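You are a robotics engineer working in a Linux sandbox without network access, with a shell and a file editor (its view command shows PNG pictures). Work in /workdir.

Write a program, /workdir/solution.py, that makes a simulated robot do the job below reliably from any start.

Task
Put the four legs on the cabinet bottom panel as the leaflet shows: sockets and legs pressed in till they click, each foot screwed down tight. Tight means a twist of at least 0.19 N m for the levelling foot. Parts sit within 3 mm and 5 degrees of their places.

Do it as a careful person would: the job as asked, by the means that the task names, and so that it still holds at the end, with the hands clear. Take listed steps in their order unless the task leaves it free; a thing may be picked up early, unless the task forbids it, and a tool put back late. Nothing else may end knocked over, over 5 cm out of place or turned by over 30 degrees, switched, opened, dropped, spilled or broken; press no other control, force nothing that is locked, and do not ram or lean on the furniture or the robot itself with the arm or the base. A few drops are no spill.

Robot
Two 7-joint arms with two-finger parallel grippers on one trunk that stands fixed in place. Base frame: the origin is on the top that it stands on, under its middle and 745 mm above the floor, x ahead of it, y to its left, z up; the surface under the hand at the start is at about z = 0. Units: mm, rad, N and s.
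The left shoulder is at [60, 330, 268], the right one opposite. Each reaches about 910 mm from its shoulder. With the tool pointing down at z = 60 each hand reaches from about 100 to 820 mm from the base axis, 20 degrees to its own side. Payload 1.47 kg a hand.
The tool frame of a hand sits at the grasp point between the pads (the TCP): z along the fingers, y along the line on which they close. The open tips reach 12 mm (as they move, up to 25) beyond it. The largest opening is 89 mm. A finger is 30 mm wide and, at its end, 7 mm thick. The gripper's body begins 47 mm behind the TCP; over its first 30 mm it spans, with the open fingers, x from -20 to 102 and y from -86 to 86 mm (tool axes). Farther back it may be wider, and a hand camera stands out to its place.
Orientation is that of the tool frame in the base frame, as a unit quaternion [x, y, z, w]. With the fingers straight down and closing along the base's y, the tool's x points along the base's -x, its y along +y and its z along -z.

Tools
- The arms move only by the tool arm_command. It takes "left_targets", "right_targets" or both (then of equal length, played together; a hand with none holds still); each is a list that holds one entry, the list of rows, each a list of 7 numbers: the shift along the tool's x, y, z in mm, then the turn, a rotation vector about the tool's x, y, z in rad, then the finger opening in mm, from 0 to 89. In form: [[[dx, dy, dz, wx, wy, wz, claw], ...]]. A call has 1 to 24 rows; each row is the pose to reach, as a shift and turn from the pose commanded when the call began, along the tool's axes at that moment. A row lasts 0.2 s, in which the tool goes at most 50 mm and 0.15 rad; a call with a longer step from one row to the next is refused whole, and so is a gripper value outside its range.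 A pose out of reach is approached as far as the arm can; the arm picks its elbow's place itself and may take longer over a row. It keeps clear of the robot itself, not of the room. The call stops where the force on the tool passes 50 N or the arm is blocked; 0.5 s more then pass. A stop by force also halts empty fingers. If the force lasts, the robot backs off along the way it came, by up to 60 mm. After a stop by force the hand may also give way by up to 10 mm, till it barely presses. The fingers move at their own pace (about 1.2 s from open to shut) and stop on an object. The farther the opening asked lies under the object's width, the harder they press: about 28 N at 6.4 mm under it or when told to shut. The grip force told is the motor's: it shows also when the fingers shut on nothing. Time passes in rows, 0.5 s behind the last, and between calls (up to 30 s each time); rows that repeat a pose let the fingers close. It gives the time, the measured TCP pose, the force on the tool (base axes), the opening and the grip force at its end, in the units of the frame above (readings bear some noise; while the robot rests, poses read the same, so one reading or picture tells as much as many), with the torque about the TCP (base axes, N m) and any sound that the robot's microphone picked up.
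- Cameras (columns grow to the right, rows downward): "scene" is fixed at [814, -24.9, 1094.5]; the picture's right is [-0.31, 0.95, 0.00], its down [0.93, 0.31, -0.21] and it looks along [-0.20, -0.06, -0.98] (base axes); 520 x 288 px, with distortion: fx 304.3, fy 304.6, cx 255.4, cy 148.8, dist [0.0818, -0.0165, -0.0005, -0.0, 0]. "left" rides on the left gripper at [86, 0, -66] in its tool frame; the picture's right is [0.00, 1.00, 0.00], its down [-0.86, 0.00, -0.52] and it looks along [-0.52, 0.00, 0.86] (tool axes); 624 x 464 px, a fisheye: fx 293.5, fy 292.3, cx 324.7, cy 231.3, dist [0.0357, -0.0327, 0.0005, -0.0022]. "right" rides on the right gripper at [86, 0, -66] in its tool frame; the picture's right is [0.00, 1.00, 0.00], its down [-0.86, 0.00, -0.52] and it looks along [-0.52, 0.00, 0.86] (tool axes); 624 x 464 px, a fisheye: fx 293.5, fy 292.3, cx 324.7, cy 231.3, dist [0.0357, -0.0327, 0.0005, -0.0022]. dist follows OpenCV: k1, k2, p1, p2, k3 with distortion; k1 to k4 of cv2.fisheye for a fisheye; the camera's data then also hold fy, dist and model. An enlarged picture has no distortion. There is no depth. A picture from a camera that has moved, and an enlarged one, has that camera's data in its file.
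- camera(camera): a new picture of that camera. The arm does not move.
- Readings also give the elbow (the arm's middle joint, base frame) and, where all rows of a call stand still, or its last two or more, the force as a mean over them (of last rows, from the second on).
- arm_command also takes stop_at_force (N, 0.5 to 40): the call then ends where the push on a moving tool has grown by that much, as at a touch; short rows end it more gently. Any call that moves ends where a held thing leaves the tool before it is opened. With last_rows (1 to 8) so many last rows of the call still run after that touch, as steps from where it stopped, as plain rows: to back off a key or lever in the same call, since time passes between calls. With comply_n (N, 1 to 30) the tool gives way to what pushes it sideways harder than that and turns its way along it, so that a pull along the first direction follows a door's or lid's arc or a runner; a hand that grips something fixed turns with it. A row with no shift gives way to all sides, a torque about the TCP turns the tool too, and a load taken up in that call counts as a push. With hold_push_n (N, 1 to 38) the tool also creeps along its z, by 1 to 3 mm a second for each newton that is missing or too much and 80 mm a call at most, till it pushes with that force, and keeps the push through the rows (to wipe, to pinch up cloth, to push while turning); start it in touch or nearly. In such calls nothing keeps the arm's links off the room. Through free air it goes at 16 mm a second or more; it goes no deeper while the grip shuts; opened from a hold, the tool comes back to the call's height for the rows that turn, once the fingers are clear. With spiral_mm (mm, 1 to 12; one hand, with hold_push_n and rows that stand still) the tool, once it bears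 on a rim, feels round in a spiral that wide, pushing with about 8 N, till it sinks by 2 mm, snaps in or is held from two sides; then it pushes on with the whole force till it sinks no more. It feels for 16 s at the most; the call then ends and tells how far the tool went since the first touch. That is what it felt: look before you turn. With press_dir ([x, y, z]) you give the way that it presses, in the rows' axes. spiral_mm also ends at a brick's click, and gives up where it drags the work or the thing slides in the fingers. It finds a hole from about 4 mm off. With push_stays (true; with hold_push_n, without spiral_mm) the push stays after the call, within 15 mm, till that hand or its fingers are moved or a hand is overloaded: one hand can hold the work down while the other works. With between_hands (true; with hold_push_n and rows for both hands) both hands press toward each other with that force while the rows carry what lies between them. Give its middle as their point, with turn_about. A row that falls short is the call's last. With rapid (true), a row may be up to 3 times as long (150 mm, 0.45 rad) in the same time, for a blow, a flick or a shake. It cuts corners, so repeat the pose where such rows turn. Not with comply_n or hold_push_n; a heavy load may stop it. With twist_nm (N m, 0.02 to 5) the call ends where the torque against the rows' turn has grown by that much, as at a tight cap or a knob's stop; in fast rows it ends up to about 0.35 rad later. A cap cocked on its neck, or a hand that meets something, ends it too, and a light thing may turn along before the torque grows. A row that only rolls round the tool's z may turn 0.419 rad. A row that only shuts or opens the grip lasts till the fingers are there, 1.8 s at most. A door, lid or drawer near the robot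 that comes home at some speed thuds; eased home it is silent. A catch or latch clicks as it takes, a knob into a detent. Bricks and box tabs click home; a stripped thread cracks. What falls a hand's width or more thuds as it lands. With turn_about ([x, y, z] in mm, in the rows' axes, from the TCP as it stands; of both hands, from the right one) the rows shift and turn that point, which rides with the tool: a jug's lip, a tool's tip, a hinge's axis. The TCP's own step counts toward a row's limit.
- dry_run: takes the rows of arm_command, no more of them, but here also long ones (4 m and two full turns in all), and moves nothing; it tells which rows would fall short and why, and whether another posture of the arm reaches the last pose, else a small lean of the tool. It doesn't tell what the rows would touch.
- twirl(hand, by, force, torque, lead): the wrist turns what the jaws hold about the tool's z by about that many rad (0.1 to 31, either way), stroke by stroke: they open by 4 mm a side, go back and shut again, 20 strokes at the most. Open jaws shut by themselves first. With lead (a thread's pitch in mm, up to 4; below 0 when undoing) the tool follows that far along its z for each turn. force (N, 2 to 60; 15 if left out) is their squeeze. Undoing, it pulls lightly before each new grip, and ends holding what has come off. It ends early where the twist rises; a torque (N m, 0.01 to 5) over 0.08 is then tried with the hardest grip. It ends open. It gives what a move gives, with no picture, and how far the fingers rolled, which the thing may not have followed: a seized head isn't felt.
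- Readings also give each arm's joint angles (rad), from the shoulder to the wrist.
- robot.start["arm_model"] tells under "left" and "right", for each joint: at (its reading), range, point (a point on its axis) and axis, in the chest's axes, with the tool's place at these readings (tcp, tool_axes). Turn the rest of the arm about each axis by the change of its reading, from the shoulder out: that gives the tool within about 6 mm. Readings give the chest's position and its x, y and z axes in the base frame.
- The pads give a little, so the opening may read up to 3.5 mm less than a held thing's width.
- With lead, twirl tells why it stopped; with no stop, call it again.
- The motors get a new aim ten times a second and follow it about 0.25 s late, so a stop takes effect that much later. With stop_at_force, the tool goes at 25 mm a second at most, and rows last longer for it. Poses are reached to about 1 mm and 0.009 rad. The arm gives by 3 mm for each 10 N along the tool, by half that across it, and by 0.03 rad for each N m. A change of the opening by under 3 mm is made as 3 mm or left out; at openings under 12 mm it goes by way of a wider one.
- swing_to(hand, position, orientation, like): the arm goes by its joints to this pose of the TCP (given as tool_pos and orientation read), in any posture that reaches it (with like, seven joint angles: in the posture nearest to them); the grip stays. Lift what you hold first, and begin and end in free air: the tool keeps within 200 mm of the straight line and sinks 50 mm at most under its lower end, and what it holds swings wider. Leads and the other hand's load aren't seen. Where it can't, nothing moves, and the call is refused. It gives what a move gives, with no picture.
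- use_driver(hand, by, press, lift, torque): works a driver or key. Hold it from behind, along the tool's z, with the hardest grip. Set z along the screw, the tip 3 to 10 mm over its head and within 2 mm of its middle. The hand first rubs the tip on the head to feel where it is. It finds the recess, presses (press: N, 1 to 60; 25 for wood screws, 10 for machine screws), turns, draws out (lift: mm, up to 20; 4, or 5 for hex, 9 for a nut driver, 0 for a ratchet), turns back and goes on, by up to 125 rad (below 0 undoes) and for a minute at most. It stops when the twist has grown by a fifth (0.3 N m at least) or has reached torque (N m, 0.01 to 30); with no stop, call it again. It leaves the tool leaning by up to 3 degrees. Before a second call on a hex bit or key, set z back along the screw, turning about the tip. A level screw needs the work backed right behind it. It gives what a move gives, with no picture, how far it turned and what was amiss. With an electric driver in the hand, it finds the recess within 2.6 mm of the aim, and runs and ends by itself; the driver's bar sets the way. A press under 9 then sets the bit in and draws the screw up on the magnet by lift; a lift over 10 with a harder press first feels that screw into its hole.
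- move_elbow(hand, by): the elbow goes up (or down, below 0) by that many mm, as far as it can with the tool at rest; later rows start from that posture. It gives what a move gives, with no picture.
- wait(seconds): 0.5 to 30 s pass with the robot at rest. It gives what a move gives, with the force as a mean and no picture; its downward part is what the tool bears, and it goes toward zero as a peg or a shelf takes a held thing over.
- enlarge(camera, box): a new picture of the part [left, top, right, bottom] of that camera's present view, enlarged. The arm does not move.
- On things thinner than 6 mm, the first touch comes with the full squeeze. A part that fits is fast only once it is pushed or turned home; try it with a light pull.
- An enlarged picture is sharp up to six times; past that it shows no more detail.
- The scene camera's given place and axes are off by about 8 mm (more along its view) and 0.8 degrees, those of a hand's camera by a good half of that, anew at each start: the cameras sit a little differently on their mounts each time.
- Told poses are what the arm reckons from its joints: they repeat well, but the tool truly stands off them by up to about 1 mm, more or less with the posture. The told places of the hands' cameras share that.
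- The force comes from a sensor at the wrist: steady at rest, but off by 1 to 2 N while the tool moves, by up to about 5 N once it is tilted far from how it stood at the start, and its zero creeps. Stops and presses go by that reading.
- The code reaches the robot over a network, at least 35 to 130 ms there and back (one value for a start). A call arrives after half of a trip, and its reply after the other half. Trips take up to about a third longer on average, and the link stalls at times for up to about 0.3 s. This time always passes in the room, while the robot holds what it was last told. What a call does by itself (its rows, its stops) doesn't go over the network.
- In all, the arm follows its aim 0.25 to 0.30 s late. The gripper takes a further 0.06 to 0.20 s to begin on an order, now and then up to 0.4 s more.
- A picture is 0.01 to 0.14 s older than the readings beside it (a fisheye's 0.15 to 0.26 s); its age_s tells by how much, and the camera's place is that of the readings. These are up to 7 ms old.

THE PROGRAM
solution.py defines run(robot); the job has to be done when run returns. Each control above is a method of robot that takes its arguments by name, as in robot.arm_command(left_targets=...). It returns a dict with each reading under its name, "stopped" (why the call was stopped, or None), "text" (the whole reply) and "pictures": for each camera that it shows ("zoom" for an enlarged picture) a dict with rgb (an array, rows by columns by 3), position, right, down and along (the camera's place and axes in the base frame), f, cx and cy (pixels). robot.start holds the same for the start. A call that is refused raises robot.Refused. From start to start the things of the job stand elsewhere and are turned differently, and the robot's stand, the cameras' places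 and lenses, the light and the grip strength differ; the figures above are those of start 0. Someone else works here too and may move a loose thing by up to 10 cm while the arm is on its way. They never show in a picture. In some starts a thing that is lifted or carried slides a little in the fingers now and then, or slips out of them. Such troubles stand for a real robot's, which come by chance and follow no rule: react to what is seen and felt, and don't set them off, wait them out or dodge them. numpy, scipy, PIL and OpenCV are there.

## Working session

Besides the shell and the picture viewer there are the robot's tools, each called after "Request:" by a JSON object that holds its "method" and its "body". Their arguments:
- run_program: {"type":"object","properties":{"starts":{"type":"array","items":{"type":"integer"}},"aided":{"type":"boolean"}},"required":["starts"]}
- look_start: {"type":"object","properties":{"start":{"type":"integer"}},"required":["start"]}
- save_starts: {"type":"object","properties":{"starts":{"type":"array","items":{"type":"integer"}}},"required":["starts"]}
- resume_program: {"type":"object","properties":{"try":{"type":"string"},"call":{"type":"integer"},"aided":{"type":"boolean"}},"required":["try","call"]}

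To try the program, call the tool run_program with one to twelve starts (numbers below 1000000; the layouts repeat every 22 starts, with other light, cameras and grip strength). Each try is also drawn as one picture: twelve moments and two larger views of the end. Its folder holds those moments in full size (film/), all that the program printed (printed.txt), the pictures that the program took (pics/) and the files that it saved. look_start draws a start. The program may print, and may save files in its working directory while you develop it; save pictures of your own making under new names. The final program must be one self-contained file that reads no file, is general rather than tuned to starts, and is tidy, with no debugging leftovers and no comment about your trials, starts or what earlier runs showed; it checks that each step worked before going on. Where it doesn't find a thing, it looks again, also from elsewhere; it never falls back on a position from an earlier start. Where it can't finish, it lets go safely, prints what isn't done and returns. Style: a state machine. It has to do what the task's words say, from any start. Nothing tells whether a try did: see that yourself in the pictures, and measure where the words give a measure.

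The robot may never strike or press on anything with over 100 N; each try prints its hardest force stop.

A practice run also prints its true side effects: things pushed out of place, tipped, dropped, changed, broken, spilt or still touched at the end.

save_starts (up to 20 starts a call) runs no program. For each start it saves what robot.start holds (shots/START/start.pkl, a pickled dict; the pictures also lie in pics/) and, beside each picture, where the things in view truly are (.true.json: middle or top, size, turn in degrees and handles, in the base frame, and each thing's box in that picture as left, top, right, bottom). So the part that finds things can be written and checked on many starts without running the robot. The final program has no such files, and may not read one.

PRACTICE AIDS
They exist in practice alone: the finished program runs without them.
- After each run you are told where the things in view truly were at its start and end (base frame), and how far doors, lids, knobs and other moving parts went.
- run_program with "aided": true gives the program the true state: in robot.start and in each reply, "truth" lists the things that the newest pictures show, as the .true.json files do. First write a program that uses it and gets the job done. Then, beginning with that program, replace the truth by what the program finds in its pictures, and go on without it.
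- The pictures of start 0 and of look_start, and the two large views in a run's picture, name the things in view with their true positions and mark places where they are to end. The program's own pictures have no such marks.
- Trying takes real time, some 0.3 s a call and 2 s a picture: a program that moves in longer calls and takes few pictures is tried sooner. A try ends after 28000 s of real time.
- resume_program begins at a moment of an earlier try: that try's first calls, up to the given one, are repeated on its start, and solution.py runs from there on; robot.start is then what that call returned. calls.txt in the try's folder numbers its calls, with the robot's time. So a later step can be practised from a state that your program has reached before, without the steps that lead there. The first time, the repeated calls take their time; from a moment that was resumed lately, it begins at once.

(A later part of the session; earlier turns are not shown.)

```bash
cd /workdir; wc -l src/*; cat src/10_head.py src/20_shapes.py
```

```text
   55 src/10_head.py
  114 src/20_shapes.py
  285 src/30_vision.py
  179 src/40_arm.py
  433 src/50_job.py
 1066 total
"""Fits four sockets, four legs and four levelling feet to a cabinet's bottom panel.

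Lengths are in mm, angles in rad and forces in N. A pose of a thing is the array
[x, y, z, yaw, pitch, roll] of the middle of its top face in the base frame.
"""
import re
from collections import Counter
from dataclasses import dataclass
from enum import Enum, auto

import cv2
import numpy as np
from scipy import ndimage
from scipy.optimize import least_squares
from scipy.spatial.transform import Rotation

X, Y, Z, YAW, PITCH, ROLL = range(6)
ASIDE, UP = np.array([0.0, 1.0, 0.0]), np.array([0.0, 0.0, 1.0])
TOOL_DOWN = np.diag([-1.0, 1.0, -1.0])


def turn(axis, angle):
    return Rotation.from_rotvec(np.asarray(axis, float) * angle).as_matrix()


def wrap(angle, period=2 * np.pi):
    return (angle + period / 2) % period - period / 2


def pose_at(x, y, z, yaw=0.0):
    return np.array([x, y, z, yaw, 0.0, 0.0])


def axes_of(pose):
    return Rotation.from_euler("ZYX", pose[3:]).as_matrix()


def pose_of(top, axes):
    return np.r_[top, Rotation.from_matrix(axes).as_euler("ZYX")]


def tilt_of(direction):
    return float(np.arccos(np.clip(direction[Z], -1.0, 1.0)))


def spot_on(pose, x, y, z):
    """The upright pose at (x, y) in the axes of a board and at height z."""
    spot = pose[:3] + axes_of(pose) @ [x, y, 0.0]
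    return pose_at(spot[X], spot[Y], z, pose[YAW])


def apart(a, b):
    return float(np.hypot(a[X] - b[X], a[Y] - b[Y]))


# ---------------------------------------------------------------- shapes

BRIGHTER, DARKER, EITHER = 1, -1, 0   # how the picture changes outward across an edge
NEAR, FAR, ALL = 1, -1, 0             # on which side of a thing an edge shows


def edge_rows(points, outward, tangent, change, side=ALL, weight=1.0):
    """One row for each point of an edge: place, outward, tangent, change, side, weight."""
    count = len(points)
    return np.c_[points, np.broadcast_to(outward, (count, 3)), np.broadcast_to(tangent, (count, 3)),
                 np.tile([change, side, weight], (count, 1))]


def ring(radius, z, change, side=ALL, weight=1.0, x=0.0, y=0.0, count=48):
    angles = np.arange(count) * 2 * np.pi / count
    outward = np.c_[np.cos(angles), np.sin(angles), np.zeros(count)]
    return edge_rows(radius * outward + [x, y, z], outward, np.cross(UP, outward), change, side, weight)


def border(half_x, half_y, z, change, side=ALL, corner=0.0, count=16):
    """The outline of a rectangle with rounded corners."""
    points, outward = [], []
    half = np.array([half_x, half_y, 0.0])
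    for quarter in range(4):
        normal = turn(UP, quarter * np.pi / 2)[:, 0]
        along = np.cross(UP, normal)
        straight = abs(along @ half) - corner
        for share in np.linspace(-0.94, 0.94, count):
            points.append(normal * half + along * share * straight)
            outward.append(normal)
        for angle in np.linspace(0.2, 1.37, 5 if corner else 0):
            slant = np.cos(angle) * normal + np.sin(angle) * along
            points.append((normal + along) * (half - corner) + corner * slant)
            outward.append(slant)
    return edge_rows(np.array(points) + z * UP, outward, np.cross(UP, outward), change, side)


@dataclass
class Shape:
    """The edges of a thing, and the round bodies (radius, low z, high z) that can hide them."""
    parts: list
    bodies: tuple = ()
    flank: int = None
    channel: str = "light"

    @property
    def points(self):
        return np.vstack(self.parts)[:, :3]

    def edges(self, eye):
        """The rows of the edges that an eye at this place in the shape's axes sees."""
        rows = np.vstack(self.parts + self.flanks(eye))
        points, sight = rows[:, :3], eye - rows[:, :3]
        seen = np.sign(np.sum(rows[:, 3:6] * sight, 1)) * rows[:, 10] >= 0
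        rise = np.where(np.abs(sight[:, 2]) < 1e-6, 1e-6, sight[:, 2])
        nearest = -np.sum(points[:, :2] * sight[:, :2], 1) / np.sum(sight[:, :2] ** 2 + 1e-9, 1)
        for radius, low, high in self.bodies:
            enter, leave = np.sort([(low - points[:, 2]) / rise, (high - points[:, 2]) / rise], 0)
            enter = np.maximum(enter, 0.0)
            passing = points[:, :2] + sight[:, :2] * np.clip(nearest, enter, leave)[:, None]
            seen &= (leave <= enter) | (np.linalg.norm(passing, axis=1) > radius - 0.3)
        return rows[seen]

    def flanks(self, eye):
        """The lines along which the round bodies stand out from their background."""
        lines = []
        for radius, low, high in self.bodies if self.flank is not None else ():
            distance = np.hypot(eye[0], eye[1])
            if distance < 2 * radius or high - low < 8:
                continue
            heights = np.arange(low + 2, high, 3.0)
            for sign in (1, -1):
                angle = np.arctan2(eye[1], eye[0]) + sign * np.arccos(radius / distance)
                outward = np.array([np.cos(angle), np.sin(angle), 0.0])
                lines.append(edge_rows(radius * outward + np.outer(heights, UP), outward, UP, self.flank))
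        return lines


PANEL_TOP, PANEL_HALF = 18.0, (132.0, 230.0)
HOLDER_TOP, HOLDER_HALF = 22.0, (135.0, 90.0)
CORNER_X, CORNER_Y, PIN_Y, HOLE_RADIUS = 80.0, 170.0, 16.0, 4.8
SLOT_Y = 46.0

PANEL = Shape([border(*PANEL_HALF, 0, DARKER, count=30)])
HOLDER = Shape([border(*HOLDER_HALF, 0, DARKER, FAR), border(*HOLDER_HALF, -HOLDER_TOP, DARKER, NEAR)],
               channel="wood")
BARE_PANEL = Shape([border(*PANEL_HALF, 0, DARKER, FAR, count=30)]
                   + [ring(HOLE_RADIUS, 0, BRIGHTER, x=x, y=y + pin, count=16) for x in (-CORNER_X, CORNER_X)
                      for y in (-CORNER_Y, CORNER_Y) for pin in (-PIN_Y, PIN_Y)])
HOLE_PAIR = Shape([ring(HOLE_RADIUS, 0, BRIGHTER, y=y, count=24) for y in (-PIN_Y, PIN_Y)])
SOCKET = Shape([ring(17.35, 0, BRIGHTER, weight=0.7), ring(16.25, -1.2, BRIGHTER, FAR, 0.7),
                ring(20.5, 0, DARKER, NEAR), ring(21.3, -0.7, EITHER, FAR, 0.5),
                border(26, 28.9, -23, BRIGHTER, FAR, 13, 10), border(25.6, 29.3, -28, BRIGHTER, NEAR, 13, 10)],
               bodies=((21.5, -23, -2),))
FLANGE = Shape([border(25.6, 29.3, -28, BRIGHTER, NEAR, 13, 10)])
LEG = Shape([ring(17.4, 0, EITHER, weight=1.5), ring(13.2, 0, BRIGHTER, weight=0.6),
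             ring(12.2, -1.15, BRIGHTER, FAR, 0.6), ring(20.25, -85, BRIGHTER, NEAR, 0.7)],
            bodies=((17.4, -82, -2), (20.25, -85, -82)), flank=BRIGHTER)
FOOT = Shape([ring(22.15, 0, BRIGHTER, FAR), ring(20.9, -0.6, DARKER, FAR), ring(26.6, 0.35, DARKER, NEAR, 0.7),
              ring(26.95, -0.15, EITHER, FAR, 0.7), ring(27.65, -13.4, EITHER, NEAR, 0.5)],
             bodies=((26.0, -14, -2),))

# The same parts as they look from any side, for one that has fallen.
LOOSE_SOCKET = Shape([ring(21.3, -0.5, EITHER, count=32), ring(16.8, 0, BRIGHTER, count=32)]
                     + [border(26, 29, z, EITHER, ALL, 13, 5) for z in (-23, -28)]
                     + [ring(4.5, -39, EITHER, weight=0.5, y=y, count=8) for y in (-PIN_Y, PIN_Y)],
                     bodies=((21.5, -23, -0.5), (25.5, -28, -23)), flank=EITHER)
LOOSE_LEG = Shape([ring(12.7, 0, BRIGHTER, count=24)]
                  + [ring(radius, z, EITHER, count=32) for radius, z in ((17.4, 0), (20.25, -82), (20.25, -85), (15.7, -105))],
                  bodies=((17.4, -82, 0), (20.25, -85, -82), (16.0, -105, -85)), flank=EITHER)
LOOSE_FOOT = Shape([ring(27.3, -0.3, EITHER), ring(21.5, 0, EITHER, weight=0.5, count=24), ring(27.6, -13.6, EITHER),
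                    ring(11.5, -42.5, EITHER, count=24)], bodies=((27.3, -13.6, -0.3), (11.8, -42.5, -18)), flank=EITHER)
```

```bash
cd /workdir; cat src/30_vision.py
```

```text
# ---------------------------------------------------------------- seeing

CAMERA_IN_TOOL = np.array([86.0, 0.0, -66.0])
CAMERA_AXES_IN_TOOL = np.array([[0.0, 1.0, 0.0], [-0.8562, 0.0, -0.5167], [-0.5167, 0.0, 0.8562]])


class View:
    """A picture of a hand camera. mount is that camera's shift and turn off its told place."""

    def __init__(self, picture, mount, gap):
        u, _, vt = np.linalg.svd(np.array([picture["right"], picture["down"], picture["along"]], float))
        self.told_axes, self.told_origin = u @ vt, np.array(picture["position"], float)
        self.focal = np.array([picture["f"], picture["fy"]])
        self.centre = np.array([picture["cx"], picture["cy"]])
        self.dist = np.array(picture["dist"], float)
        self.gap = gap
        self.set_mount(mount)
        self.rgb = np.asarray(picture["rgb"], np.float32)
        soft = cv2.GaussianBlur(self.rgb, (0, 0), 0.7)
        soft /= np.percentile(soft, 90)
        self.channels = {"light": soft.mean(2), "wood": soft[..., 0] - soft[..., 2],
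                         "glow": cv2.GaussianBlur(soft.mean(2), (0, 0), 1.5) + 0.12}

    def set_mount(self, mount):
        self.origin = self.told_origin + mount[:3] @ self.told_axes
        self.axes = Rotation.from_rotvec(mount[3:]).as_matrix().T @ self.told_axes

    def project(self, points):
        ahead = (points - self.origin) @ self.axes.T
        off_axis = np.hypot(ahead[..., 0], ahead[..., 1]) + 1e-9
        angle = np.arctan2(off_axis, ahead[..., 2])
        bent = angle * np.polyval([*self.dist[::-1], 1.0], angle ** 2)
        return self.centre + self.focal * ahead[..., :2] * (bent / off_axis)[..., None]

    def in_tool(self, point):
        """A point in the tool's frame, reckoned from the camera alone, which repeats best."""
        return CAMERA_IN_TOOL + (point - self.told_origin) @ self.told_axes.T @ CAMERA_AXES_IN_TOOL

    def shows(self, points):
        """Which points lie in the picture, and neither behind a finger nor behind the gripper's body."""
        pixels = self.project(points)
        inside = (np.linalg.norm(pixels - self.centre, axis=-1) < 295) & (pixels[..., 1] > 4) & (pixels[..., 1] < 410)
        eye = self.in_tool(self.origin)
        sight = self.in_tool(points) - eye + 1e-9
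        for side in (1, -1):
            box = np.array([[-17, side * (self.gap / 2 - 0.5), -47], [17, side * (self.gap / 2 + 30), 26]])
            cuts = np.sort([(box[0] - eye) / sight, (box[1] - eye) / sight], 0)
            inside &= cuts[0].max(-1) > np.minimum(cuts[1].min(-1), 1.0)
        return inside

    def sample(self, channel, pixels, order=1):
        return ndimage.map_coordinates(self.channels[channel], [pixels[..., 1], pixels[..., 0]],
                                       order=order, mode="nearest")

    def outline(self, shape, pose):
        """The shape's edges in view: their rows, places in the base frame and normals in the picture."""
        axes = axes_of(pose)
        rows = shape.edges(axes.T @ (self.origin - pose[:3]))
        points = pose[:3] + rows[:, :3] @ axes.T
        shown = self.shows(points)
        rows, points = rows[shown], points[shown]
        pixels = self.project(points)
        along = self.project(points + 0.1 * rows[:, 6:9] @ axes.T) - pixels
        across = self.project(points + 0.1 * rows[:, 3:6] @ axes.T) - pixels
        normals = along[:, ::-1] * [1, -1] / (np.linalg.norm(along, axis=1)[:, None] + 1e-12)
        normals *= np.where(np.sum(normals * across, 1) < 0, -1, 1)[:, None]
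        return rows, points, normals, shown.mean()


FAINT_EDGE = 0.012   # the least change a pixel that counts as an edge


@dataclass
class Match:
    pose: np.ndarray
    share: float   # of the outline that lies on edges of the picture
    extent: float = 0.0   # how many of its points are in view

    @property
    def evidence(self):
        return (self.share - 0.3) * self.extent


def search(view, shape, pose, span, step=1.0, rises=(0.0,)):
    """The shift of a pose, within span and by one of the rises, at which the outline shows most clearly."""
    rows, points, normals, _ = view.outline(shape, pose)
    if len(rows) < 12:
        return pose
    steps = np.arange(-span, span + 0.1, step)
    shifts = np.array([[dx, dy, dz] for dx in steps for dy in steps for dz in rises])
    pixels = view.project(points + shifts[:, None])
    slope = view.sample(shape.channel, pixels + normals) - view.sample(shape.channel, pixels - normals)
    slope = np.where(rows[:, 9] == EITHER, np.abs(slope), slope * rows[:, 9]) / view.sample("glow", pixels)
    score = (slope / (np.abs(slope) + 0.1)) @ rows[:, 11]
    return pose + np.r_[shifts[score.argmax()], 0, 0, 0]


def nearest_edges(view, channel, pixels, normals, change, reach):
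    """How far along each normal the picture's nearest clear edge lies, and how strong it is."""
    offsets = np.arange(-reach - 1.0, reach + 1.01, 0.25)
    profile = view.sample(channel, pixels[:, None] + normals[:, None] * offsets[:, None], order=3)
    slope = np.gradient(profile, 0.25, axis=1) / view.sample("glow", pixels)[:, None]
    slope = np.where(change[:, None] == EITHER, np.abs(slope), slope * change[:, None])
    left, middle, right = slope[:, :-2], slope[:, 1:-1], slope[:, 2:]
    peaks = np.where((middle >= left) & (middle > right) & (middle > 0), middle, 0.0)
    best = (np.sqrt(peaks) * np.exp(-0.5 * (offsets[1:-1] / (0.7 * reach)) ** 2)).argmax(1)
    pick = np.arange(len(best)), best
    bend = np.minimum(left[pick] - 2 * middle[pick] + right[pick], -1e-9)
    return offsets[1:-1][best] + np.clip(0.125 * (left[pick] - right[pick]) / bend, -0.2, 0.2), peaks[pick]


class Trace:
    """The picture's edges that lie nearest to a shape's outline."""

    def __init__(self, view, shape, pose, reach):
        rows, points, self.normals, in_view = view.outline(shape, pose)
        self.view, self.points, self.weights = view, rows[:, :3], rows[:, 11]
        self.usable = len(rows) >= 12 and in_view > 0.3
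        if self.usable:
            pixels = view.project(points)
            offsets, self.strength = nearest_edges(view, shape.channel, pixels, self.normals, rows[:, 9], reach)
            self.found = pixels + self.normals * offsets[:, None]
            self.trust = self.weights * np.clip(self.strength / (3 * FAINT_EDGE) - 0.2, 0, 1)

    def misses(self, pose):
        pixels = self.view.project(pose[:3] + self.points @ axes_of(pose).T)
        return np.sum((pixels - self.found) * self.normals, 1)

    def share(self, pose):
        on_edge = (np.abs(self.misses(pose)) < 0.8) & (self.strength > FAINT_EDGE)
        return float(on_edge @ self.weights / self.weights.sum())


def fit(views, shape, pose, free=(X, Y), reaches=(2.5, 1.5, 1.5)):
    """Moves the free parts of a pose till the shape's outline lies on the edges of the pictures."""
    units = np.diag([1, 1, 1, 0.02, 0.02, 0.02])[list(free)]

    def misses_at(guess):
        return np.concatenate([trace.misses(guess) for trace in traces])

    for reach in reaches:
        traces = [trace for trace in (Trace(view, shape, pose, reach) for view in views) if trace.usable]
        if not traces:
            return Match(pose, 0.0)
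        trust = np.concatenate([trace.trust for trace in traces])
        slopes = (np.array([misses_at(pose + 0.01 * unit) for unit in units]) - misses_at(pose)) / 0.01
        for _ in range(6):
            misses = misses_at(pose)
            weighted = slopes * trust / (1 + (misses / (0.3 * reach)) ** 2)
            pose = pose - np.linalg.solve(weighted @ slopes.T + 0.05 * np.eye(len(units)), weighted @ misses) @ units
    return Match(pose, np.mean([trace.share(pose) for trace in traces]), sum(trace.weights.sum() for trace in traces))


def locate(view, shape, pose, span, free=(X, Y), rises=(0.0,)):
    return fit([view], shape, search(view, shape, pose, span, rises=rises), free)


def refit_held(view, shape, pose, free):
    """Where a held thing is now: it may have slid along the pads, or tipped between them."""
    free, reaches = (*free, Z), (3, 2, 1.5, 1.5)
    best = fit([view], shape, pose, (*free, PITCH), reaches)
    if best.share < 0.62:
        for pitch in np.radians([0, -5, 5, -10, 10, -16, 16, -22, 22]):
            tipped = pose + pitch * np.eye(6)[PITCH]
            start = search(view, shape, tipped, 8, 2.0, np.arange(-12.0, 5.0, 2.0))
            best = max(best, fit([view], shape, start, (*free, PITCH), reaches), key=lambda match: match.share)
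    if abs(best.pose[PITCH] - pose[PITCH]) < 0.02:
        return fit([view], shape, np.r_[best.pose[:PITCH], pose[PITCH:]], free)
    return best


TABLE_X, TABLE_Y, MAP_STEP = (170.0, 830.0), (-800.0, 700.0), 3.0


def fit_board(view, shape, rough):
    near = search(view, shape, rough, 21, 1.5, (-12, -8, -4, 0, 4, 8, 12))
    return fit([view], shape, near, (X, Y, Z, YAW), (6, 4, 2.5, 2))


def find_boards(view, shape, half, top):
    """The places, best first, where a rectangular board stands out from the table."""
    xs, ys = np.arange(*TABLE_X, MAP_STEP), np.arange(*TABLE_Y, MAP_STEP)
    ground = np.stack([*np.meshgrid(xs, ys, indexing="ij"), np.full((len(xs), len(ys)), top)], -1)
    shown = view.shows(ground).astype(np.float32)
    plan = view.sample(shape.channel, view.project(ground)).astype(np.float32) * shown
    reach = np.ceil((np.hypot(*half) + 20) / MAP_STEP)
    grid = np.stack(np.meshgrid(*[np.arange(-reach, reach + 1) * MAP_STEP] * 2, indexing="ij"), -1)
    best, best_yaw = np.full(plan.shape, -np.inf), np.zeros(plan.shape)
    for yaw in np.radians(np.arange(-45, 46, 3)):
        beyond = (np.abs(grid @ turn(UP, yaw)[:2, :2]) - half).max(-1)
        means = []
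        for band in ((beyond > -15) & (beyond < 0), (beyond > 0) & (beyond < 15)):
            kernel = (band / band.sum()).astype(np.float32)
            cover = cv2.filter2D(shown, -1, kernel, borderType=cv2.BORDER_CONSTANT)
            means.append(cv2.filter2D(plan, -1, kernel, borderType=cv2.BORDER_CONSTANT) / (cover + 1e-3))
        score = np.where(cover > 0.6, (means[0] - means[1]) * np.sqrt(np.abs(cover)), -np.inf)
        best_yaw[score > best] = yaw
        best = np.maximum(best, score)
    matches = []
    for _ in range(3):
        i, j = np.unravel_index(best.argmax(), best.shape)
        if best[i, j] < 0.03:
            break
        matches.append(fit_board(view, shape, pose_at(xs[i], ys[j], top, best_yaw[i, j])))
        best[np.hypot(ground[..., 0] - xs[i], ground[..., 1] - ys[j]) < 120] = -np.inf
    return sorted(matches, key=lambda match: -match.share)


def calibrate(views, rough):
    """The camera's mount and the panel's pose that explain the bare panel in all views, or None."""
    traces = []
    for view in views:
        match = fit([view], BARE_PANEL, fit_board(view, BARE_PANEL, rough).pose, range(6))
        if match.share > 0.75:
            traces.append(Trace(view, BARE_PANEL, match.pose, 1.5))
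    if len(traces) < 4:
        return None
    usual = np.array([4, 4, 6, 0.008, 0.008, 0.008])

    def misses(guess):
        panel = pose_at(*guess[6:8], PANEL_TOP, guess[8])
        for trace in traces:
            trace.view.set_mount(guess[:6])
        return np.concatenate([guess[:6] / usual] + [trace.misses(panel) * np.sqrt(trace.trust) for trace in traces])

    result = least_squares(misses, np.r_[np.zeros(6), rough[[X, Y, YAW]]], x_scale=np.r_[usual, 4, 4, 0.01],
                           loss="soft_l1", f_scale=0.3)
    if np.percentile(np.abs(misses(result.x)), 75) > 0.8:
        return None
    return result.x[:6], pose_at(*result.x[6:8], PANEL_TOP, result.x[8])


DIRECTIONS, MOST_SHIFT = 12, 60   # of edges that are told apart, and of an outline in pixels


def edge_windows(view, known):
    """For each direction and pixel, how clear the edges round it are. The known (shape, pose) are left out."""
    hidden = np.zeros(view.rgb.shape[:2], np.uint8)
    for shape, pose in known:
        corners = np.round(view.project(pose[:3] + shape.points @ axes_of(pose).T)).astype(np.int32)
        cv2.fillConvexPoly(hidden, cv2.convexHull(corners), 1)
    down, right = np.gradient(view.channels["light"]) / view.channels["glow"] * (1 - cv2.dilate(hidden, np.ones((7, 7))))
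    maps = []
    for angle in np.arange(DIRECTIONS) * np.pi / DIRECTIONS:
        across, along = np.cos(angle) * right + np.sin(angle) * down, np.cos(angle) * down - np.sin(angle) * right
        slope = np.maximum(np.abs(across) - 1.5 * np.abs(along), 0).astype(np.float32)
        clear = cv2.GaussianBlur(cv2.dilate(slope / (slope + 0.03), np.ones((3, 3))), (0, 0), 1.0)
        maps.append(np.pad(clear, MOST_SHIFT) - 0.25)
    return np.lib.stride_tricks.sliding_window_view(np.array(maps), (2 * MOST_SHIFT + 1,) * 2, (1, 2))[..., ::2, ::2]


def attitudes(spins, step=0.3):
    """Axes spread evenly over all the ways that a part can lie."""
    for tilt in np.linspace(0, np.pi, int(np.pi / step) + 1):
        for heading in np.linspace(0, 2 * np.pi, max(1, int(2 * np.pi * np.sin(tilt) / step)), endpoint=False):
            for spin in np.arange(spins) * np.pi / spins:
                yield Rotation.from_euler("ZXZ", [heading, tilt, spin]).as_matrix()


def find_loose(views, shape, spins, spots, span, known):
    """The poses, best first, in which a part might lie within span of one of the spots."""
    windows = [edge_windows(view, known) for view in views]
    steps = np.arange(-span, span + 1, 2.5)
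    shifts = np.stack(np.meshgrid(steps, steps, np.arange(0.0, 31.0, 6.0)), -1).reshape(-1, 3)
    half_length = -shape.points[:, Z].min() / 2
    guesses = []
    for spot in spots:
        middle = np.r_[spot[:2], 20.0]
        moves = [np.clip(np.round((view.project(middle + shifts) - view.project(middle) + MOST_SHIFT) / 2), 0, MOST_SHIFT)
                 for view in views]
        for axes in attitudes(spins):
            pose = pose_of(np.r_[spot[:2] + half_length * axes[:2, Z], -(shape.points @ axes[Z]).min()], axes)
            score = np.zeros(len(shifts))
            for view, window, move in zip(views, windows, moves):
                rows, points, normals, _ = view.outline(shape, pose)
                u, v = np.round(view.project(points)).astype(int).T
                direction = np.round(np.arctan2(normals[:, 1], normals[:, 0]) * DIRECTIONS / np.pi).astype(int)
                score += np.tensordot(rows[:, 11], window[direction % DIRECTIONS, v, u], 1)[tuple(move.T[::-1].astype(int))]
            guesses.append((score.max(), pose + np.r_[shifts[score.argmax()], 0, 0, 0]))
    chosen = []
    for _, pose in sorted(guesses, key=lambda guess: -guess[0]):
        if len(chosen) < 14 + 2 * len(spots) and sum(apart(pose, other) < 30 for other in chosen) < 10:
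            chosen.append(pose)
    matches = [fit(views, shape, pose, range(6), (4, 3, 2, 1.5)) for pose in chosen]
    return sorted(matches, key=lambda match: -match.evidence)
```

```bash
cd /workdir; cat src/40_arm.py
```

```text
# ---------------------------------------------------------------- moving

MOST_ROWS = 22
FINGER_REACH = 24.0   # of half open fingers beyond the TCP
HOVER_Z = 255.0       # at which the hand can turn any way with a part in it


class Setback(Exception):
    """A step didn't go as it should."""


def facing(yaw=0.0):
    """The tool's axes with the fingers down and the camera on the side away from the robot."""
    return turn(UP, np.pi + yaw) @ TOOL_DOWN


def yaw_of(axes):
    return float(np.arctan2(axes[X, Y], -axes[Y, Y]))


def block(*spans):
    """Points that fill a box."""
    lines = [np.linspace(low, high, int(abs(high - low) / 16) + 2) for low, high in spans]
    return np.stack(np.meshgrid(*lines), -1).reshape(-1, 3)


def hand_points(opening):
    """Points that fill the fingers, the gripper's body, the camera and the wrist, in the tool's frame."""
    half = opening / 2
    finger = np.vstack([block((-15, 15), (half, half + 9), (0, FINGER_REACH)),
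                        block((-15, 15), (half, half + 18), (-20, 0)), block((-18, 18), (half, half + 40), (-47, -20))])
    return np.vstack([finger, finger * [1, -1, 1], block((-22, 22), (-86, 86), (-77, -47)),
                      block((22, 102), (-30, 30), (-120, -47)), block((-45, 45), (-45, 45), (-200, -77)),
                      block((-70, 70), (-70, 70), (-300, -200))])


class Arm:
    """One arm with its gripper and camera. It keeps its own idea of where the boards lie."""

    def __init__(self, robot, name):
        self.robot, self.name = robot, name
        self.side = 1 if name == "left" else -1
        self.mount = np.zeros(6)
        self.panel = self.holder = None
        self.claw = 89.0
        self.last_sound = None
        self.pressed = False
        self.note(robot.start)

    def note(self, reply):
        self.position = np.array(reply[f"{self.name}_tool_pos"], float)
        self.axes = Rotation.from_quat(reply[f"{self.name}_orientation"]).as_matrix()
        self.force = np.array(reply[f"{self.name}_force"], float)
        self.twist = reply[f"{self.name}_wrist_torque"][Z]
        self.gap = reply[f"{self.name}_finger_gap"]
        self.wrist = -self.side * reply[f"{self.name}_joint angles"][6]
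        for sound in re.findall("snap|pop", str(reply.get("heard"))):
            self.last_sound = sound

    @property
    def clicked(self):
        return self.last_sound == "snap"

    @property
    def popped(self):
        return self.last_sound == "pop"

    def look(self):
        return View(self.robot.camera(camera=self.name)["pictures"][self.name], self.mount, self.gap)

    def play(self, steps, **options):
        """Runs rows of shifts and turns, and tells whether a touch that was asked for ended them."""
        rows = [[*map(float, step), float(self.claw)] for step in steps]
        try:
            reply = self.robot.arm_command(**{f"{self.name}_targets": [rows]}, **options)
        except self.robot.Refused as refusal:
            raise Setback(refusal) from refusal
        self.note(reply)
        stopped = reply["stopped"]
        if stopped and not re.search("as was asked|it sank", stopped):
            raise Setback(stopped)
        return bool(stopped)

    def stand(self, rows=2, **options):
        return self.play(np.zeros((rows, 6)), **options)

    def set_claw(self, opening):
        self.claw = opening
        self.stand()

    def push(self, force, rows=7, **options):
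        self.pressed = not self.stand(rows, hold_push_n=force, **options)

    def turn_to(self, axes):
        return Rotation.from_matrix(self.axes.T @ axes).as_rotvec()

    def move(self, position, axes=None, step=40.0, rest=1, **options):
        shift = self.axes.T @ (position - self.position)
        twist = np.zeros(3) if axes is None else self.turn_to(axes)
        twist[np.abs(twist) < 0.0055] = 0.0
        count = int(np.clip(np.ceil(max(np.linalg.norm(shift) / step, np.linalg.norm(twist) / 0.12)), 1, MOST_ROWS))
        shares = np.minimum(np.arange(1, count + rest + 1) / count, 1.0)
        return self.play(np.outer(shares, np.r_[shift, twist]), **options)

    def nudge(self, shift):
        """Makes a small shift along the tool's axes by a detour, as the arm ignores steps under 1 mm."""
        aim = np.r_[shift, 0.0, 0.0, 0.0]
        detour = aim + [0.0, -np.copysign(3.0, shift[Y]), 0.0, 0.0, 0.0, 0.0]
        self.play([detour, detour, aim, aim])

    def go(self, position, axes=None, within=3.0, step=40.0):
        """Moves in a straight line and corrects till the tool is there."""
        position = np.array(position[:3], float)
        axes = self.axes if axes is None else axes
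        for _ in range(5):
            miss = np.abs(position - self.position)
            turned = np.abs(self.turn_to(axes)).max() < 0.006 + 0.005 * within
            if turned and miss[:2].max() <= within and miss[Z] <= within + 0.5:
                return
            if turned and miss.max() < 1.5:
                self.nudge(self.axes.T @ (position - self.position))
            else:
                self.move(position, axes, step)
        if np.linalg.norm(position - self.position) > within + 2:
            raise Setback(f"the {self.name} hand doesn't reach {position.round()}")

    def at_height(self, z):
        return np.array([self.position[X], self.position[Y], z])

    def rise(self, z, step=40.0):
        """Goes straight up. A hard push leaves the commanded pose deep down, so one long row follows it."""
        if self.pressed:
            self.pressed = False
            self.move(self.position + 45 * UP, step=48, rest=0)
        if self.position[Z] < z - 3:
            self.move(self.at_height(z), step=step, rest=0)

    def travel(self, spot, z, axes, over):
        """Goes to height z above a spot, and crosses over at no less than the height over."""
        if apart(self.position, spot) > 15:
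            self.rise(over)
            self.go([spot[X], spot[Y], max(z, over)], axes, within=12.0)
        self.go([spot[X], spot[Y], z], axes)

    def lower(self, z, force, step=4.0):
        """Goes straight down to z, and tells whether it touched something on the way."""
        return self.move(self.at_height(z), step=step, rest=0, stop_at_force=force)

    def roll(self, angle, step=0.4, **options):
        count = int(np.ceil(abs(angle) / step))
        self.play(np.outer(np.arange(1, count + 1) / count, [0, 0, 0, 0, 0, angle]), **options)

    def wind(self, wrist):
        """Rolls the tool about its own axis till the wrist joint stands at this angle."""
        if abs(wrist - self.wrist) > 0.05:
            self.roll(wrist - self.wrist)

    def face(self, yaw=0.0):
        """Rolls the tool to a yaw, the way round that keeps the wrist joint off its limits."""
        wanted = self.axes.T @ facing(yaw)[:, 0]
        self.wind(wrap(self.wrist + np.arctan2(wanted[Y], wanted[X])))

    def straighten(self):
        """Goes up out of the way, and sets the tool upright and facing ahead."""
        self.rise(HOVER_Z)
        self.go(self.position, facing(yaw_of(self.axes)), within=12.0)
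        self.face()

    def hover(self, spot, axes):
        """Brings the tool high over a spot, and tells whether the arm can give it these axes there."""
        self.straighten()
        self.go([spot[X], spot[Y], HOVER_Z], within=12.0)
        self.face(yaw_of(axes))
        self.move(self.position, axes)
        return np.linalg.norm(self.turn_to(axes)) < 0.04 and np.abs(self.wrist) < 2.9
```

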